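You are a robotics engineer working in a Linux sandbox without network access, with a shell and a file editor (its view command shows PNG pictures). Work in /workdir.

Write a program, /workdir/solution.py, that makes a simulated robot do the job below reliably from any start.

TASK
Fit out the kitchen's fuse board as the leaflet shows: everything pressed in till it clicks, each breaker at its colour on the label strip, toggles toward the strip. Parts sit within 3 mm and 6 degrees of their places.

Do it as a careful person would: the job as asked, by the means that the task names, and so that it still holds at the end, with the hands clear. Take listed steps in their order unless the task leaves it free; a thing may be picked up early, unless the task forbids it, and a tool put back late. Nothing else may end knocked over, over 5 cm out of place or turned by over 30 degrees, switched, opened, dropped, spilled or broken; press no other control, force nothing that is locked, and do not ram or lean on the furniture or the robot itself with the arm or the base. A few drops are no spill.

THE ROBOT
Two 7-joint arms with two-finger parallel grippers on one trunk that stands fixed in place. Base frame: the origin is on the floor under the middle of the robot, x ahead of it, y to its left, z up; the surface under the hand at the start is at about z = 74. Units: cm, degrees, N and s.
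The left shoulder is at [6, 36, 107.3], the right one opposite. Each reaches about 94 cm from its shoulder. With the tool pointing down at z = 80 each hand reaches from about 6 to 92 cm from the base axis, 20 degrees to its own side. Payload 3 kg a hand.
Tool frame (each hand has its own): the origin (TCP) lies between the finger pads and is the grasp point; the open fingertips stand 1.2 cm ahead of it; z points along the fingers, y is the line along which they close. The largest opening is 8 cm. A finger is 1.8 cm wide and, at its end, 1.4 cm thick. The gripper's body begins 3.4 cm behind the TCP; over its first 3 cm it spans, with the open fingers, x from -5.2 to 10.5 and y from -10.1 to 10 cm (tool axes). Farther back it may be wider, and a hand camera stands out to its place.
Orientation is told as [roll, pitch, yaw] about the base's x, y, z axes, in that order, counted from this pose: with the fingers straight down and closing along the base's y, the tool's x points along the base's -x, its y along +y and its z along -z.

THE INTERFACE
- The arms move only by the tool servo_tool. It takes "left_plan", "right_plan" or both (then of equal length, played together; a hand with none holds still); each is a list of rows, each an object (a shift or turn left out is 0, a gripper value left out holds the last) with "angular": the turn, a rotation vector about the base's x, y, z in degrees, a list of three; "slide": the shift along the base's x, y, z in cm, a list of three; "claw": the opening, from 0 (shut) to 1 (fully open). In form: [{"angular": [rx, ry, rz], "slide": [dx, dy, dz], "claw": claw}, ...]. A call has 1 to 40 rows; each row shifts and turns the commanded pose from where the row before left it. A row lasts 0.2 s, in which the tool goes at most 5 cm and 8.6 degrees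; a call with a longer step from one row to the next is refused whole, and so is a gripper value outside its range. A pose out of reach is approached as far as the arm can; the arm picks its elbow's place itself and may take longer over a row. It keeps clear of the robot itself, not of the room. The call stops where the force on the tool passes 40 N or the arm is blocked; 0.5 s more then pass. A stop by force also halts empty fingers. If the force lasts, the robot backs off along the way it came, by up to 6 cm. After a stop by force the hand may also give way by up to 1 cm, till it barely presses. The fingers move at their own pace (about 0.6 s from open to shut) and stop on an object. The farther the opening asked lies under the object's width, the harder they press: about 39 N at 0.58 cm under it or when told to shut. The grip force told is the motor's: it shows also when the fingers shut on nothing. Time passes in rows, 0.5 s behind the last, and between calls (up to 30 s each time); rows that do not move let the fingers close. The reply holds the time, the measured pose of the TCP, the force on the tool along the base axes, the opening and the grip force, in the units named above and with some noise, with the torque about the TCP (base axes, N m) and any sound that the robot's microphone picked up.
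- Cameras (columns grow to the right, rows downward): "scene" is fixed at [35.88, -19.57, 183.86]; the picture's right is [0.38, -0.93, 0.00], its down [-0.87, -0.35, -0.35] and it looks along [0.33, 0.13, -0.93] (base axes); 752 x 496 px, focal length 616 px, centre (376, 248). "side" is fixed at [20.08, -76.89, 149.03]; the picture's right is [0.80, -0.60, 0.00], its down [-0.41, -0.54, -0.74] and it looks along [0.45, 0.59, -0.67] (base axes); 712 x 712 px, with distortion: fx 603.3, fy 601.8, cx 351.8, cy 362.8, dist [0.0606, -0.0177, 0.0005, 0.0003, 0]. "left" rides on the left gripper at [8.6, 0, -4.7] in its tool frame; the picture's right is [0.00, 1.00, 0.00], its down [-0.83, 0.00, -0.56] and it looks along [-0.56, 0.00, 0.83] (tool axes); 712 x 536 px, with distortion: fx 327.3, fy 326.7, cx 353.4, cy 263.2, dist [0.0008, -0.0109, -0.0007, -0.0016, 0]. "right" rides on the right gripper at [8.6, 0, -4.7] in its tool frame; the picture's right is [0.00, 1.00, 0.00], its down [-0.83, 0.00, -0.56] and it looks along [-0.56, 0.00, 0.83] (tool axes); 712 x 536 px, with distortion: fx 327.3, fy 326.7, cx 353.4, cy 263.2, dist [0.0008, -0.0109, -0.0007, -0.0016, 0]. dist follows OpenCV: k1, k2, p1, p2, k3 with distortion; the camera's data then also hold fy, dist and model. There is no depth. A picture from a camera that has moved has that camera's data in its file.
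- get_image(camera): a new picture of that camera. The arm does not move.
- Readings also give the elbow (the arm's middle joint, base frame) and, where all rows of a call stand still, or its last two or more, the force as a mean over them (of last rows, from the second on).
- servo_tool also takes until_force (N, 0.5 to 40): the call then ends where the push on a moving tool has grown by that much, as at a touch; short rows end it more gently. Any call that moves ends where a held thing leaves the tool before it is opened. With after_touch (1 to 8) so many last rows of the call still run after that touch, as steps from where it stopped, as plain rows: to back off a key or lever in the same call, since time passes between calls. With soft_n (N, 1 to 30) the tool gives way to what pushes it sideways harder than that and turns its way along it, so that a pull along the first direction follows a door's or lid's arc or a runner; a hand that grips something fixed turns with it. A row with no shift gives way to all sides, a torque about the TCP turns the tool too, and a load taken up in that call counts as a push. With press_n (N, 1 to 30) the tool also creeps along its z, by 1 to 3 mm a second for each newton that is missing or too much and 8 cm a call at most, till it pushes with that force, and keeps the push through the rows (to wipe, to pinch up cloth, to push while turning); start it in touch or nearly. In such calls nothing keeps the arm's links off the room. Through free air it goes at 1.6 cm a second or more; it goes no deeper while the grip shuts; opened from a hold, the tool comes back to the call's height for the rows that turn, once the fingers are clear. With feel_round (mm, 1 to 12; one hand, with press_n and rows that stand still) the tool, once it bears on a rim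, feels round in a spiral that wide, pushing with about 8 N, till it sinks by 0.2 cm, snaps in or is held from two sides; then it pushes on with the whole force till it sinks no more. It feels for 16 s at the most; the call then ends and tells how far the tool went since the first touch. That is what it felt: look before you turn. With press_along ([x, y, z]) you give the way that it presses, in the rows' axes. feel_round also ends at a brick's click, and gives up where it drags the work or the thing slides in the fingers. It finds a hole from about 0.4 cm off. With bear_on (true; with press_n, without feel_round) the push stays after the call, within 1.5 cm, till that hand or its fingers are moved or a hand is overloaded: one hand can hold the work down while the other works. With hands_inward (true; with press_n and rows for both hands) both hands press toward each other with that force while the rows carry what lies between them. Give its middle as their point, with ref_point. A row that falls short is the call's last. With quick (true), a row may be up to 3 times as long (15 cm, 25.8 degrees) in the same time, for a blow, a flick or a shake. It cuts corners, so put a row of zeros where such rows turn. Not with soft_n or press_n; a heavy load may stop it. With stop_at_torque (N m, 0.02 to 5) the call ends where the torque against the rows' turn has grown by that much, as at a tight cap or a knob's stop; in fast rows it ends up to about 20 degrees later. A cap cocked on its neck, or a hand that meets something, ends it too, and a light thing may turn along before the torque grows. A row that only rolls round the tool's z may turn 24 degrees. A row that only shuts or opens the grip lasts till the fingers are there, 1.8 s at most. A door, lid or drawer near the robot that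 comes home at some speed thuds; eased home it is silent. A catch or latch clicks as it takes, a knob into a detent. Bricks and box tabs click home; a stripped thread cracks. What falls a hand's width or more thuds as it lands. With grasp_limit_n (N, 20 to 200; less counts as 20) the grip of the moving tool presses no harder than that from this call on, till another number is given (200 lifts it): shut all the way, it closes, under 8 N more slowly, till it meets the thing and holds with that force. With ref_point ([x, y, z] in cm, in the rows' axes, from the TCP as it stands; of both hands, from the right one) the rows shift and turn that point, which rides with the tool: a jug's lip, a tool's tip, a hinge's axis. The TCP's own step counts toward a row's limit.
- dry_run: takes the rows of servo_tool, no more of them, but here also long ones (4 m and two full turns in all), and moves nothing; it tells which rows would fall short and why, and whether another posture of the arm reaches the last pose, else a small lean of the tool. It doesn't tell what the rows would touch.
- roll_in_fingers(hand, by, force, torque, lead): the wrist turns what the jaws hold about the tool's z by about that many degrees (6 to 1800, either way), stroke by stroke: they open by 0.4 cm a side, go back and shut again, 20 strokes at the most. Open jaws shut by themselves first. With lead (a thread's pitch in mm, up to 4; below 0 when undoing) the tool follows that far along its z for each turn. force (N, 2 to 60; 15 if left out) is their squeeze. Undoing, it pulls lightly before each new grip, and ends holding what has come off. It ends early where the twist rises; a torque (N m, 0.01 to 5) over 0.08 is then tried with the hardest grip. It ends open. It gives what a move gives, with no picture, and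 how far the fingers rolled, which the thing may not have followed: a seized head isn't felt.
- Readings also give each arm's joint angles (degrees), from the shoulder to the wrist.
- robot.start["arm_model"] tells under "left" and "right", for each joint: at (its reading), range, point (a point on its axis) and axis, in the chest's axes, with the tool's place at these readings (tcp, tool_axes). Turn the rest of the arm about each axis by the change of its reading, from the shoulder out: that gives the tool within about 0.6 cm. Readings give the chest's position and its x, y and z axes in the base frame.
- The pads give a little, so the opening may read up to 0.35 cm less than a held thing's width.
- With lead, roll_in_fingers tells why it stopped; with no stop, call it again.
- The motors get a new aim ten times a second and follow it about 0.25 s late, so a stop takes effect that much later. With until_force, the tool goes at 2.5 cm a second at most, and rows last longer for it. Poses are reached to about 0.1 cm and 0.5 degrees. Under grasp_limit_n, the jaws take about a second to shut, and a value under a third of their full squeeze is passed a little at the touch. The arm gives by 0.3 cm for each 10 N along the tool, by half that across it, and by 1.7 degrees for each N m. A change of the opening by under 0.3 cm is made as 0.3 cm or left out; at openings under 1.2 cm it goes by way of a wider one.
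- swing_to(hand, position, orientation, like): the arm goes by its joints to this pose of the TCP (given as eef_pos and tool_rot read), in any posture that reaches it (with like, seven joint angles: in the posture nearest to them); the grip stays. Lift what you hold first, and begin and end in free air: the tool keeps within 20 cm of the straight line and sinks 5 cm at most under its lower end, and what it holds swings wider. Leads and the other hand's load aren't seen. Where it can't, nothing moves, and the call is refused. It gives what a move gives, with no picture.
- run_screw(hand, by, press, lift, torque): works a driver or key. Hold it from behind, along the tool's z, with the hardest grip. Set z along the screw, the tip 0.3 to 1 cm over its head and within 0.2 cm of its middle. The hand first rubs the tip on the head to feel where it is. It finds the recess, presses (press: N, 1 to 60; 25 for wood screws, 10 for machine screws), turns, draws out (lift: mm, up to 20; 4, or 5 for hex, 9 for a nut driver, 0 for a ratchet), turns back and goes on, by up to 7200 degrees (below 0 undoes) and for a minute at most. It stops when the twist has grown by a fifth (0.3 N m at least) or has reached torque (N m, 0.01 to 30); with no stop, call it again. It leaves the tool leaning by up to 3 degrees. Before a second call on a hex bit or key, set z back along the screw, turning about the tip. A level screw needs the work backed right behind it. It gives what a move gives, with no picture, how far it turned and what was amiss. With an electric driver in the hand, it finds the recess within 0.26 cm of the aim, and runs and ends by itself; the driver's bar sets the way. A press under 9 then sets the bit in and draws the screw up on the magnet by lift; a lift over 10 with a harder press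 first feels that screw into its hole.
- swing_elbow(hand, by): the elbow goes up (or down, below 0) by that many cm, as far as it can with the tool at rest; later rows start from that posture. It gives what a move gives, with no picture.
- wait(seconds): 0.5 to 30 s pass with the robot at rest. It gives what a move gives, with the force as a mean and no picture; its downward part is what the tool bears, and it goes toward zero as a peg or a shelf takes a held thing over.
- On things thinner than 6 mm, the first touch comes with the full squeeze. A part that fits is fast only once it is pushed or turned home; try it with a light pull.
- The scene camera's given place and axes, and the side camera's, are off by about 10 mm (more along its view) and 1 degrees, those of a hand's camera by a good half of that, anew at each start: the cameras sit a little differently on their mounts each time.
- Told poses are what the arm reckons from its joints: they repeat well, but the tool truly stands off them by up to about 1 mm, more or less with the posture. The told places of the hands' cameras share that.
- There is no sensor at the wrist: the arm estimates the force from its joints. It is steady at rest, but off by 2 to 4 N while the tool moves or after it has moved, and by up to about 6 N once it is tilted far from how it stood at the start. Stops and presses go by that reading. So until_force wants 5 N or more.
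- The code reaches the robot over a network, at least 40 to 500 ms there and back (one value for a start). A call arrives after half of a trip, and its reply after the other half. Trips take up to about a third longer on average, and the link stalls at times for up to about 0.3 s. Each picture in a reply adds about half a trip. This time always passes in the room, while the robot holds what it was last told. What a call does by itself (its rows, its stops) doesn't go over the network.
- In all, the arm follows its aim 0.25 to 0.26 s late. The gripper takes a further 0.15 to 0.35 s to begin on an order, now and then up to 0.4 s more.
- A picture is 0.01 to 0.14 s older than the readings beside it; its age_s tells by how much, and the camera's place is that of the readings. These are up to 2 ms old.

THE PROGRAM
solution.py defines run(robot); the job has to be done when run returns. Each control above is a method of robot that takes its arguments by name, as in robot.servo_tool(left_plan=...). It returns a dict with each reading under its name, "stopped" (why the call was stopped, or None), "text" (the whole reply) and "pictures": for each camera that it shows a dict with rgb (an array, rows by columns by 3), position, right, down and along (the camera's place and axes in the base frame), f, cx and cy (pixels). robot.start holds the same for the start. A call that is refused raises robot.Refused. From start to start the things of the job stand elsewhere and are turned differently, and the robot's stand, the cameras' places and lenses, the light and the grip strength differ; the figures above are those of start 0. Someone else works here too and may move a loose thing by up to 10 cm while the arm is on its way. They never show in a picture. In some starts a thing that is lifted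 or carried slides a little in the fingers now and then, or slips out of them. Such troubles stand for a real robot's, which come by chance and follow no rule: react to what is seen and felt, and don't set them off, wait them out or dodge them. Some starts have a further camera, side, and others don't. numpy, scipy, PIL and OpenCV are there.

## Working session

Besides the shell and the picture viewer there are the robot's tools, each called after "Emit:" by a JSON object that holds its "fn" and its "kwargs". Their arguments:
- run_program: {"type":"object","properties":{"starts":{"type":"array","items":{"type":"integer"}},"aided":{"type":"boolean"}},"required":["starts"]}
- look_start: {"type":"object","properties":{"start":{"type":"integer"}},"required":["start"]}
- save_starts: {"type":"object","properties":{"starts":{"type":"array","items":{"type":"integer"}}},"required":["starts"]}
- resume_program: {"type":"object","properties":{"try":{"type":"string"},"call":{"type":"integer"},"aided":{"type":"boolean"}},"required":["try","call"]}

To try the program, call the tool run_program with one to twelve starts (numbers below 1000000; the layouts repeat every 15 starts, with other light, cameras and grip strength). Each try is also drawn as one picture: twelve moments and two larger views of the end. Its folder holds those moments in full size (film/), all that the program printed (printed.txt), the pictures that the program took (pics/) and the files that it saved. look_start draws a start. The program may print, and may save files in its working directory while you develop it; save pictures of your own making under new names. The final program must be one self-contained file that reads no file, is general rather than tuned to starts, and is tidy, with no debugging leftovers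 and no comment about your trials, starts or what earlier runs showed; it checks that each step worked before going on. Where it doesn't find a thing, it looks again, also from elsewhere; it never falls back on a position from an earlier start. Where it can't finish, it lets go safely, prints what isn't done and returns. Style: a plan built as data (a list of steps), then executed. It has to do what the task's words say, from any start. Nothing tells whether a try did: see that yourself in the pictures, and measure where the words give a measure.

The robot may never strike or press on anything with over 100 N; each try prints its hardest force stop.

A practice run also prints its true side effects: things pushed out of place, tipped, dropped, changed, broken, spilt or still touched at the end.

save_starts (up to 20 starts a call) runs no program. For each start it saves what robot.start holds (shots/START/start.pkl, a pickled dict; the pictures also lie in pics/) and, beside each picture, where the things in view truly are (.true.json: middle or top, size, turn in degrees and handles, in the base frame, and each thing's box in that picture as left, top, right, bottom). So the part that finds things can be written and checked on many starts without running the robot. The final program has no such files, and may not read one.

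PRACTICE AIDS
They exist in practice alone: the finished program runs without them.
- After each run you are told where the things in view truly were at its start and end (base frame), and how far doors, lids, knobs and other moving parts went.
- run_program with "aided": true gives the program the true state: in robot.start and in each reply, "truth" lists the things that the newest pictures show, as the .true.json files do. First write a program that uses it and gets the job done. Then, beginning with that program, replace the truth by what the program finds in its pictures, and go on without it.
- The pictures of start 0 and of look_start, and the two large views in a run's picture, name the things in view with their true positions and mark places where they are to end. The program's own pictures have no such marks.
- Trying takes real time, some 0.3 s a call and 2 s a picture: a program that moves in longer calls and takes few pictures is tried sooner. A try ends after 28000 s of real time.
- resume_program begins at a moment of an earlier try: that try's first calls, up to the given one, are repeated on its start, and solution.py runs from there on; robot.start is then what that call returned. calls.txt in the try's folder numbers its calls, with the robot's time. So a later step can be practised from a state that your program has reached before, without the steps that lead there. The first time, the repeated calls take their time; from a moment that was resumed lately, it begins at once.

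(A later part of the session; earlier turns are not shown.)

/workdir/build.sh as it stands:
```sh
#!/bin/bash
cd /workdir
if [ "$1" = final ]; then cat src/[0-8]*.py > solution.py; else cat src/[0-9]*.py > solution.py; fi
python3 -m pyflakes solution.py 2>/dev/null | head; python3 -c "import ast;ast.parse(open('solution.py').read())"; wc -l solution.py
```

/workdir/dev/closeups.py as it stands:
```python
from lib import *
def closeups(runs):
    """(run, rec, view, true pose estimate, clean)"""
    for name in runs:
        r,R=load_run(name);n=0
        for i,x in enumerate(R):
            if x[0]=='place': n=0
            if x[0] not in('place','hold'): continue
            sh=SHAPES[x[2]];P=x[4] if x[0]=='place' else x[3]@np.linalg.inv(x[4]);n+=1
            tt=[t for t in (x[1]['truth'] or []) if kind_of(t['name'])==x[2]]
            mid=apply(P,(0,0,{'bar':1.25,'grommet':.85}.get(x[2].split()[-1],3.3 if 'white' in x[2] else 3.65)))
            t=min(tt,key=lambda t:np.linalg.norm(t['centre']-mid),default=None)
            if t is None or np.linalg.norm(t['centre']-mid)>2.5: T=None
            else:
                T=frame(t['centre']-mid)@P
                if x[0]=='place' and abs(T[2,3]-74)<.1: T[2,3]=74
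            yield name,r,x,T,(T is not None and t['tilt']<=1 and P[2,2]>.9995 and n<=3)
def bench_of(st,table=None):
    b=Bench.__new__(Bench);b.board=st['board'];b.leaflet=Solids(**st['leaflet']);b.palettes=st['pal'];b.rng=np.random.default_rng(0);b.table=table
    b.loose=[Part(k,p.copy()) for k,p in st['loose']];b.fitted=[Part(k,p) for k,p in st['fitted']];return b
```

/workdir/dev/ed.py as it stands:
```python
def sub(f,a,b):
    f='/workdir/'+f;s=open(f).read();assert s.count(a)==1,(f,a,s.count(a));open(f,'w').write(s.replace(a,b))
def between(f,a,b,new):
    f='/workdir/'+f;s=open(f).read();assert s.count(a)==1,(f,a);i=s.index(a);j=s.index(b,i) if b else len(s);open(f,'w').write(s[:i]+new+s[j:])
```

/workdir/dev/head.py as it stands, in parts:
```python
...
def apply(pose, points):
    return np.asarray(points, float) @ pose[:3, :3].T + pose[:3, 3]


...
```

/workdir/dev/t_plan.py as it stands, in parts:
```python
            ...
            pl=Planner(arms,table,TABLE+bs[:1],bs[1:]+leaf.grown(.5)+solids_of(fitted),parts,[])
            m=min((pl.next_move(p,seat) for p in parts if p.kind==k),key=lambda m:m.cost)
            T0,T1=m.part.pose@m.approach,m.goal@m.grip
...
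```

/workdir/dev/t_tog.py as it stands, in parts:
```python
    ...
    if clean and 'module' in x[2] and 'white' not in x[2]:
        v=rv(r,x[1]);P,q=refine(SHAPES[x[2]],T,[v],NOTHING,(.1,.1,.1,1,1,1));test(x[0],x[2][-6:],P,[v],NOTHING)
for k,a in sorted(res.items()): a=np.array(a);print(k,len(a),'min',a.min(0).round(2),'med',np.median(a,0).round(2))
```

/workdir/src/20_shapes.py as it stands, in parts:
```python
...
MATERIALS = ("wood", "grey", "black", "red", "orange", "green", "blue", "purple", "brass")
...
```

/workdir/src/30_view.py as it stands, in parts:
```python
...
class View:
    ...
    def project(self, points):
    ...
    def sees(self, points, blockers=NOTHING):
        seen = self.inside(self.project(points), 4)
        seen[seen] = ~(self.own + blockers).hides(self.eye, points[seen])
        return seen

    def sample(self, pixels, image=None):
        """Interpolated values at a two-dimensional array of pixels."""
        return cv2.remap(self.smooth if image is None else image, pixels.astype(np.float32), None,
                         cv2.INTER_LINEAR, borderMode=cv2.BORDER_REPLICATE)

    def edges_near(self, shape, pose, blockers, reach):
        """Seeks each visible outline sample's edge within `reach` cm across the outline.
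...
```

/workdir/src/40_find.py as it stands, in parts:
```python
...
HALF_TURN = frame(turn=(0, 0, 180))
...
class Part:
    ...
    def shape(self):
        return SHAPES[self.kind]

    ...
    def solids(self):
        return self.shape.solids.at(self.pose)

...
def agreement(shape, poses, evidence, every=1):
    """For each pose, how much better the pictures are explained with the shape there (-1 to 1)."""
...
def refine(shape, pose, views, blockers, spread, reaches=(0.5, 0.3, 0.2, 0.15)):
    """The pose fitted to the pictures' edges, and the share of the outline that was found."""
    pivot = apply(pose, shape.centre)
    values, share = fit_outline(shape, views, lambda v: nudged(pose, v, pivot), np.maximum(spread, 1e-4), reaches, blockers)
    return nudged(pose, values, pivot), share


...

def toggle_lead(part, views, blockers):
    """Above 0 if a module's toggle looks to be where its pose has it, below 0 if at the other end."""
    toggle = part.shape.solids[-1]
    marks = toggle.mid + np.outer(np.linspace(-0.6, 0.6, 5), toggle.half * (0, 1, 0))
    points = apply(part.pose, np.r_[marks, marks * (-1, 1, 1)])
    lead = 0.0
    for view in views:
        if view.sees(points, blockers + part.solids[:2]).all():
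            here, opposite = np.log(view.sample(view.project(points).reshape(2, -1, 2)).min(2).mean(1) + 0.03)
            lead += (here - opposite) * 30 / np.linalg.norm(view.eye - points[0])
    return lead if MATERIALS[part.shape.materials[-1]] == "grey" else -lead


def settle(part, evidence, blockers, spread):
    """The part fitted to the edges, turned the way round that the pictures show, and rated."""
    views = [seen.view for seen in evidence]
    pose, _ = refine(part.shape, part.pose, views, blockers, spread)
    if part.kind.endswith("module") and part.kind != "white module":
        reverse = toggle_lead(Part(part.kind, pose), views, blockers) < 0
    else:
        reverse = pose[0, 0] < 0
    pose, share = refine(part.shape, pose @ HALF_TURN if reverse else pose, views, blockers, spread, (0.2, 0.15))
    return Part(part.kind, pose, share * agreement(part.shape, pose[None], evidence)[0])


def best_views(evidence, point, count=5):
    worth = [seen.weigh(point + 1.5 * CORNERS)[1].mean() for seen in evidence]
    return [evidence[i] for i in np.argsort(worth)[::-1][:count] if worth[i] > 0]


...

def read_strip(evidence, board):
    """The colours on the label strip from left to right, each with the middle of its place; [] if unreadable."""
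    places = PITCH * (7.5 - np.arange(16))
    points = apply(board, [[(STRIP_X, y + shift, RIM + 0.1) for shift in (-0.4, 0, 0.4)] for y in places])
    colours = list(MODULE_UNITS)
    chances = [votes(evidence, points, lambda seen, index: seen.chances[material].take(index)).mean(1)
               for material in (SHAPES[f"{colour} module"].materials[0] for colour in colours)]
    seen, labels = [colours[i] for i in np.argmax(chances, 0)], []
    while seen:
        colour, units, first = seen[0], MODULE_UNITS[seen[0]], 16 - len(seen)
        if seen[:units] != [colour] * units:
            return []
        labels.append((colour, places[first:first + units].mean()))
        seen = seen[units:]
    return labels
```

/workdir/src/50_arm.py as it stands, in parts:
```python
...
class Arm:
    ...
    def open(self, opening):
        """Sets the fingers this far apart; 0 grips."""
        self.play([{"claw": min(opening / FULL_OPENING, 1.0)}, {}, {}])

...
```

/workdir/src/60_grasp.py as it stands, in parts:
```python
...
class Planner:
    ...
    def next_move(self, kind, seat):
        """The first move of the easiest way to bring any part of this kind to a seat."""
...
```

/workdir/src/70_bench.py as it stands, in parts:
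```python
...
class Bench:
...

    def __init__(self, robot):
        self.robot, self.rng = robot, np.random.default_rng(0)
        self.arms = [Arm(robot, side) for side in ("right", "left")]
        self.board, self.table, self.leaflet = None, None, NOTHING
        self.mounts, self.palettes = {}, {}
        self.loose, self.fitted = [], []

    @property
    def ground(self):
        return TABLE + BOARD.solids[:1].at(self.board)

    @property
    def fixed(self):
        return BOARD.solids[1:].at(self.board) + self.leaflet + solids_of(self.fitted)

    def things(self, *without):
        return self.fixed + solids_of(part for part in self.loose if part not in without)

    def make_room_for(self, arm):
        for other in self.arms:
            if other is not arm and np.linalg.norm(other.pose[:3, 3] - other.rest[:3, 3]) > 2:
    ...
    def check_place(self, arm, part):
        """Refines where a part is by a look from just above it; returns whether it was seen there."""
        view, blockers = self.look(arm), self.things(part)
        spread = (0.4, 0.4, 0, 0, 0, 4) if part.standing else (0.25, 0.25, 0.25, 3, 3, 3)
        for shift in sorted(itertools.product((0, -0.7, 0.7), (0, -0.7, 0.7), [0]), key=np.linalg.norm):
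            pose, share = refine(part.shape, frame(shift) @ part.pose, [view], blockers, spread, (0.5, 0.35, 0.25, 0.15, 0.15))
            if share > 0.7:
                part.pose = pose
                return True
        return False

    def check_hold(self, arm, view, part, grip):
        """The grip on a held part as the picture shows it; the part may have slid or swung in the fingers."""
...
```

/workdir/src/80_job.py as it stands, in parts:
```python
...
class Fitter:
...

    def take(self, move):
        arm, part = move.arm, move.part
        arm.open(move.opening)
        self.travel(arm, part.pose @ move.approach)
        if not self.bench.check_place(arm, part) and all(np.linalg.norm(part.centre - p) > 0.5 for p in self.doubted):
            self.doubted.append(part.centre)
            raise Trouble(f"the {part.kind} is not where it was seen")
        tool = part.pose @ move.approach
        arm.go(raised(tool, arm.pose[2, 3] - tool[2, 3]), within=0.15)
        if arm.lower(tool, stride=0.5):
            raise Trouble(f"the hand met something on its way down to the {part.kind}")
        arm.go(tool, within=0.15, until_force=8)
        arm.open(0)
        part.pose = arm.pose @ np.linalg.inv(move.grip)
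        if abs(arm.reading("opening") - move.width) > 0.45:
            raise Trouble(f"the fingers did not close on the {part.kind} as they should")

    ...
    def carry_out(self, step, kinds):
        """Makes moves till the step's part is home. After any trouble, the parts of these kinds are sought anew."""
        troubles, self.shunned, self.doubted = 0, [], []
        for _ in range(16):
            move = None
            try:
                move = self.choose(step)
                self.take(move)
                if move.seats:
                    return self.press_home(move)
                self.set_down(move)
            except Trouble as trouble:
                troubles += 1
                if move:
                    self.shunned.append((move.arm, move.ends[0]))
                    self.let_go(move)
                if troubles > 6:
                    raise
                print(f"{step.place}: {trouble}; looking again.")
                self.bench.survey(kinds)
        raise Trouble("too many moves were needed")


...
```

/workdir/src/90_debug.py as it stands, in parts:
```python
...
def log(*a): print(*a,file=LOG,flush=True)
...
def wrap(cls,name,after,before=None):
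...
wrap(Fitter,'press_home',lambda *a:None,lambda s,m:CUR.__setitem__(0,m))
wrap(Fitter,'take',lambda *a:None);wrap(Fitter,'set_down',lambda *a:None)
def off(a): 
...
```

```bash
cd /workdir/dev; sed -i 's/test(x\[0\],x\[2\]\[-6:\],/test(x[0],x[2],/' t_tog.py; python3 t_tog.py
```

```text
('hold', 'black module') 8 min [0.59 0.32 0.68] med [1.06 0.38 1.08]
('hold', 'blue module') 4 min [ 1.8   0.3  -0.42] med [ 2.99  0.4  -0.1 ]
('hold', 'green module') 4 min [-0.    0.15  0.  ] med [1.57 0.32 0.  ]
('hold', 'orange module') 4 min [2.25 0.25 0.25] med [2.63 0.36 0.34]
('hold', 'purple module') 12 min [ 2.95  0.19 -0.55] med [3.35 0.43 0.  ]
('hold', 'red module') 4 min [0.08 0.32 1.52] med [0.33 0.37 1.75]
('place', 'black module') 4 min [0.97 0.45 1.59] med [1.18 0.49 2.51]
('place', 'blue module') 2 min [2.17 0.51 0.82] med [2.37 0.51 1.35]
('place', 'green module') 2 min [ 3.43  0.29 -0.38] med [3.45 0.32 0.53]
('place', 'orange module') 2 min [1.95 0.54 1.61] med [1.97 0.55 1.72]
('place', 'purple module') 6 min [2.14 0.41 1.14] med [2.31 0.5  1.29]
('place', 'red module') 2 min [0.39 0.46 1.96] med [0.76 0.46 2.17]
('survey', 'black module') 28 min [0.23 0.21 1.86] med [1.08 0.38 2.38]
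('survey', 'blue module') 14 min [2.69 0.19 0.32] med [3.19 0.26 0.63]
('survey', 'green module') 14 min [3.35 0.06 0.12] med [3.85 0.2  0.29]
('survey', 'orange module') 14 min [2.87 0.2  0.62] med [3.51 0.28 1.04]
('survey', 'purple module') 42 min [2.11 0.16 0.06] med [2.95 0.29 0.55]
('survey', 'red module') 14 min [0.51 0.22 1.23] med [1.02 0.31 2.05]
```

```bash
cd /workdir/dev; python3 - <<'E'
from ed import *
f='src/40_find.py'
between(f,'def toggle_lead','def best_views','''def toggle_lead(part, views, blockers):
    """Above 0 if a module's toggle looks to be where its pose has it, below 0 if at the other end."""
    toggle, merits = part.shape.solids[-1], []
    marks = toggle.mid + np.outer(np.linspace(-0.6, 0.6, 5), toggle.half * (0, 1, 0))
    dark = MATERIALS[part.shape.materials[-1]] == "black"
    clear = [view for view in views
             if view.sees(apply(part.pose, np.r_[marks, marks * (-1, 1, 1)]), blockers + part.solids[:2]).all()]
    for pose in (part.pose, part.pose @ HALF_TURN):
        edges = [view.edges_near(part.shape, pose, blockers, 0.1) for view in views]
        strength = np.concatenate([found[3][apply(np.linalg.inv(pose), found[0])[:, 2] > 6.65] for found in edges])
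        shade = sum(np.log(view.sample(view.project(apply(pose, marks))[None]).mean() + 0.03) for view in clear)
        merits.append(np.minimum(strength / 0.03, 1).sum() / (len(strength) + 5) - 0.1 * dark * shade)
    return merits[0] - merits[1]


def settle(part, evidence, blockers, spread):
    """The part fitted to the edges, turned the way round that the pictures show, and rated."""
    views = [seen.view for seen in evidence]
    if not views:
        return Part(part.kind, part.pose, 0.0)
    pose, _ = refine(part.shape, part.pose, views, blockers, spread)
    reverse = toggle_lead(Part(part.kind, pose), views, blockers) < 0 if part.has_toggle else pose[0, 0] < 0
    pose, share = refine(part.shape, pose @ HALF_TURN if reverse else pose, views, blockers, spread, (0.2, 0.15))
    return Part(part.kind, pose, share * agreement(part.shape, pose[None], evidence)[0])


''')
sub(f,'''    @property
    def standing(self):''','''    @property
    def has_toggle(self):
        return self.kind.endswith("module") and self.kind != "white module"

    @property
    def standing(self):''')
sub(f,'''(0.0))



def read''','''(0.0))


def read''') if False else None
f='src/70_bench.py'
sub(f,'''                part.pose = pose
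                return True
''','''                part.pose = pose
                if part.has_toggle and toggle_lead(part, [view], blockers) < -0.15:
                    part.pose = pose @ HALF_TURN
                return True
''')
f='src/80_job.py'
sub(f,'''    def take(self, move):
        arm, part = move.arm, move.part
        arm.open(move.opening)
''','''    def reach(self, move):
        """Brings the open hand over the part and looks at it; returns whether the move still suits its pose."""
        arm, part, planned = move.arm, move.part, move.part.pose
        arm.open(move.opening)
''')
sub(f,'''is not where it was seen")
        tool = part.pose @ move.approach
''','''is not where it was seen")
        return np.linalg.norm((part.pose - planned)[:3] * (4, 4, 4, 1)) < 0.8

    def take(self, move):
        arm, part = move.arm, move.part
        tool = part.pose @ move.approach
''')
sub(f,'''                self.take(move)
''','''                if not self.reach(move):
                    continue
                self.take(move)
''')
sub('src/90_debug.py',"wrap(Fitter,'take',lambda *a:None);","wrap(Fitter,'take',lambda *a:None);wrap(Fitter,'reach',lambda *a:None);")
sub('dev/t_plan.py',"m=min((pl.next_move(p,seat) for p in parts if p.kind==k),key=lambda m:m.cost)","m=pl.next_move(k,seat)")
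E
python3 t_tog.py | cut -c1-70 | awk '{print $1,$2,$3,$4,$5,$6,$7}' | tr '\n' ';'; export OMP_NUM_THREADS=1; (python3 t_plan.py 30 31 32 33 34 35 36 > /tmp/a &) ; python3 t_plan.py 37 38 39 40 41 42 43 > /tmp/b; sleep 20; cat /tmp/a /tmp/b | grep -v import | cut -c1-130
```

```text
('hold', 'black module') 8 min [0.32 0.32;('hold', 'blue module') 4 min [ 0.4;('hold', 'green module') 4 min [0.26 0.15;('hold', 'orange module') 4 min [0.34 0.25;('hold', 'purple module') 12 min [ 0.3;('hold', 'red module') 4 min [0.32 0.32;('place', 'black module') 4 min [0.45 0.45;('place', 'blue module') 2 min [0.61 0.51;('place', 'green module') 2 min [ 0.42;('place', 'orange module') 2 min [0.64 0.54;('place', 'purple module') 6 min [0.5 0.41;('place', 'red module') 2 min [0.46 0.46;('survey', 'black module') 28 min [0.21 0.21;('survey', 'blue module') 14 min [0.61 0.19;('survey', 'green module') 14 min [0.52 0.06;('survey', 'orange module') 14 min [0.67 0.2;('survey', 'purple module') 42 min [0.55 0.16;('survey', 'red module') 14 min [0.22 0.22;30 t 6.6
  green bar: r green bar(94,-38) w7.0/8.0 35/171/71.3 -> [ 74. -70.] 35/90/65.0 c17.4
  blue bar: l blue bar(88,12) w1.4/8.0 25/-182/71.1 -> [59. -9.] 25/-180/57.1 c21.4
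31 t 6.2

32 t 8.9
  blue bar: l blue bar(94,22) w1.4/4.7 35/-203/70.8 -> [ 60. -17.] 35/-180/59.7 c22.6
  blue bar: l orange module(74,14) w4.5/6.1 0/-53/63.3 -> [75. 33.] 0/-60/60.3 c25.2
33 t 5.7
  blue bar: l blue bar(89,13) w7.0/8.0 30/-187/70.5 -> [60. -9.] 30/-150/59.9 c17.4
34 t 5.3
  blue bar: l blue bar(82,9) w1.4/6.0 5/-211/71.2 -> [59. -9.] 5/0/63.3 c21.4
35 t 8.1
  green bar: r green bar(89,-33) w1.4/6.0 20/148/70.3 -> [ 71. -65.] 20/59/64.7 c17.5
  blue bar: l orange module(79,14) w4.5/6.1 0/-80/67.7 -> [82. 37.] 0/-90/67.5 c36.6
  blue bar: l blue bar(91,11) w1.4/8.0 35/-189/70.8 -> [ 59. -14.] 35/-180/57.4 c24.6
36 t 6.0
  green bar: r green bar(87,-42) w1.4/6.0 10/35/71.3 -> seat 10/89/69.7 c15.4
  blue bar: l blue bar(91,18) w7.0/8.0 35/-190/70.6 -> [ 60. -14.] 35/-180/59.0 c14.9
37 t 6.3
  blue bar: l blue bar(87,9) w1.4/6.0 25/-194/70.5 -> [60. -9.] 25/-179/57.0 c20.3
38 t 8.2
  blue bar: l red module(75,3) w4.5/6.1 0/-85/68.0 -> [79. 27.] 0/-89/65.1 c29.3
  blue bar: l blue bar(82,7) w1.4/6.0 10/-213/70.5 -> [ 60. -14.] 10/-90/67.5 c17.3
39 t 17.7
  grommet: l green module(73,18) w4.5/6.1 0/-73/61.3 -> [79. 30.] 0/-90/64.9 c26.2
  grommet: l red module(73,5) w4.5/6.1 0/-112/65.3 -> [73. 39.] 0/-30/59.0 c14.2
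  blue bar: l blue bar(93,21) w7.0/8.0 40/-164/70.9 -> [ 60. -13.] 40/-180/58.0 c18.3
  blue bar: l blue bar(86,6) w1.4/6.0 25/-18/70.6 -> [72.  6.] 25/0/58.1 c19.6
40 t 8.6
  blue bar: l orange module(79,11) w4.5/6.1 0/-105/68.8 -> [81. 28.] 0/-90/66.4 c22.8
41 t 6.1
  blue bar: l red module(79,6) w4.5/6.1 10/-75/68.5 -> [82. 30.] 10/0/64.8 c30.5
  blue bar: l blue bar(86,6) w1.4/6.0 30/-51/70.7 -> [ 60. -12.] 30/-30/56.9 c18.5
42 t 5.6
  grommet: l grommet(84,19) w3.0/4.6 0/-138/71.7 -> [59. -9.] 0/-149/62.0 c17.9
  blue bar: l blue bar(84,7) w1.4/6.0 15/-207/70.7 -> [ 59. -13.] 15/-119/66.2 c18.3
43 t 3.8
  blue bar: l blue bar(90,16) w7.0/8.0 25/-193/71.7 -> [59. -6.] 25/-180/55.3 c21.4
```

```bash
cd /workdir; ./build.sh
```

```text
1497 solution.py
```

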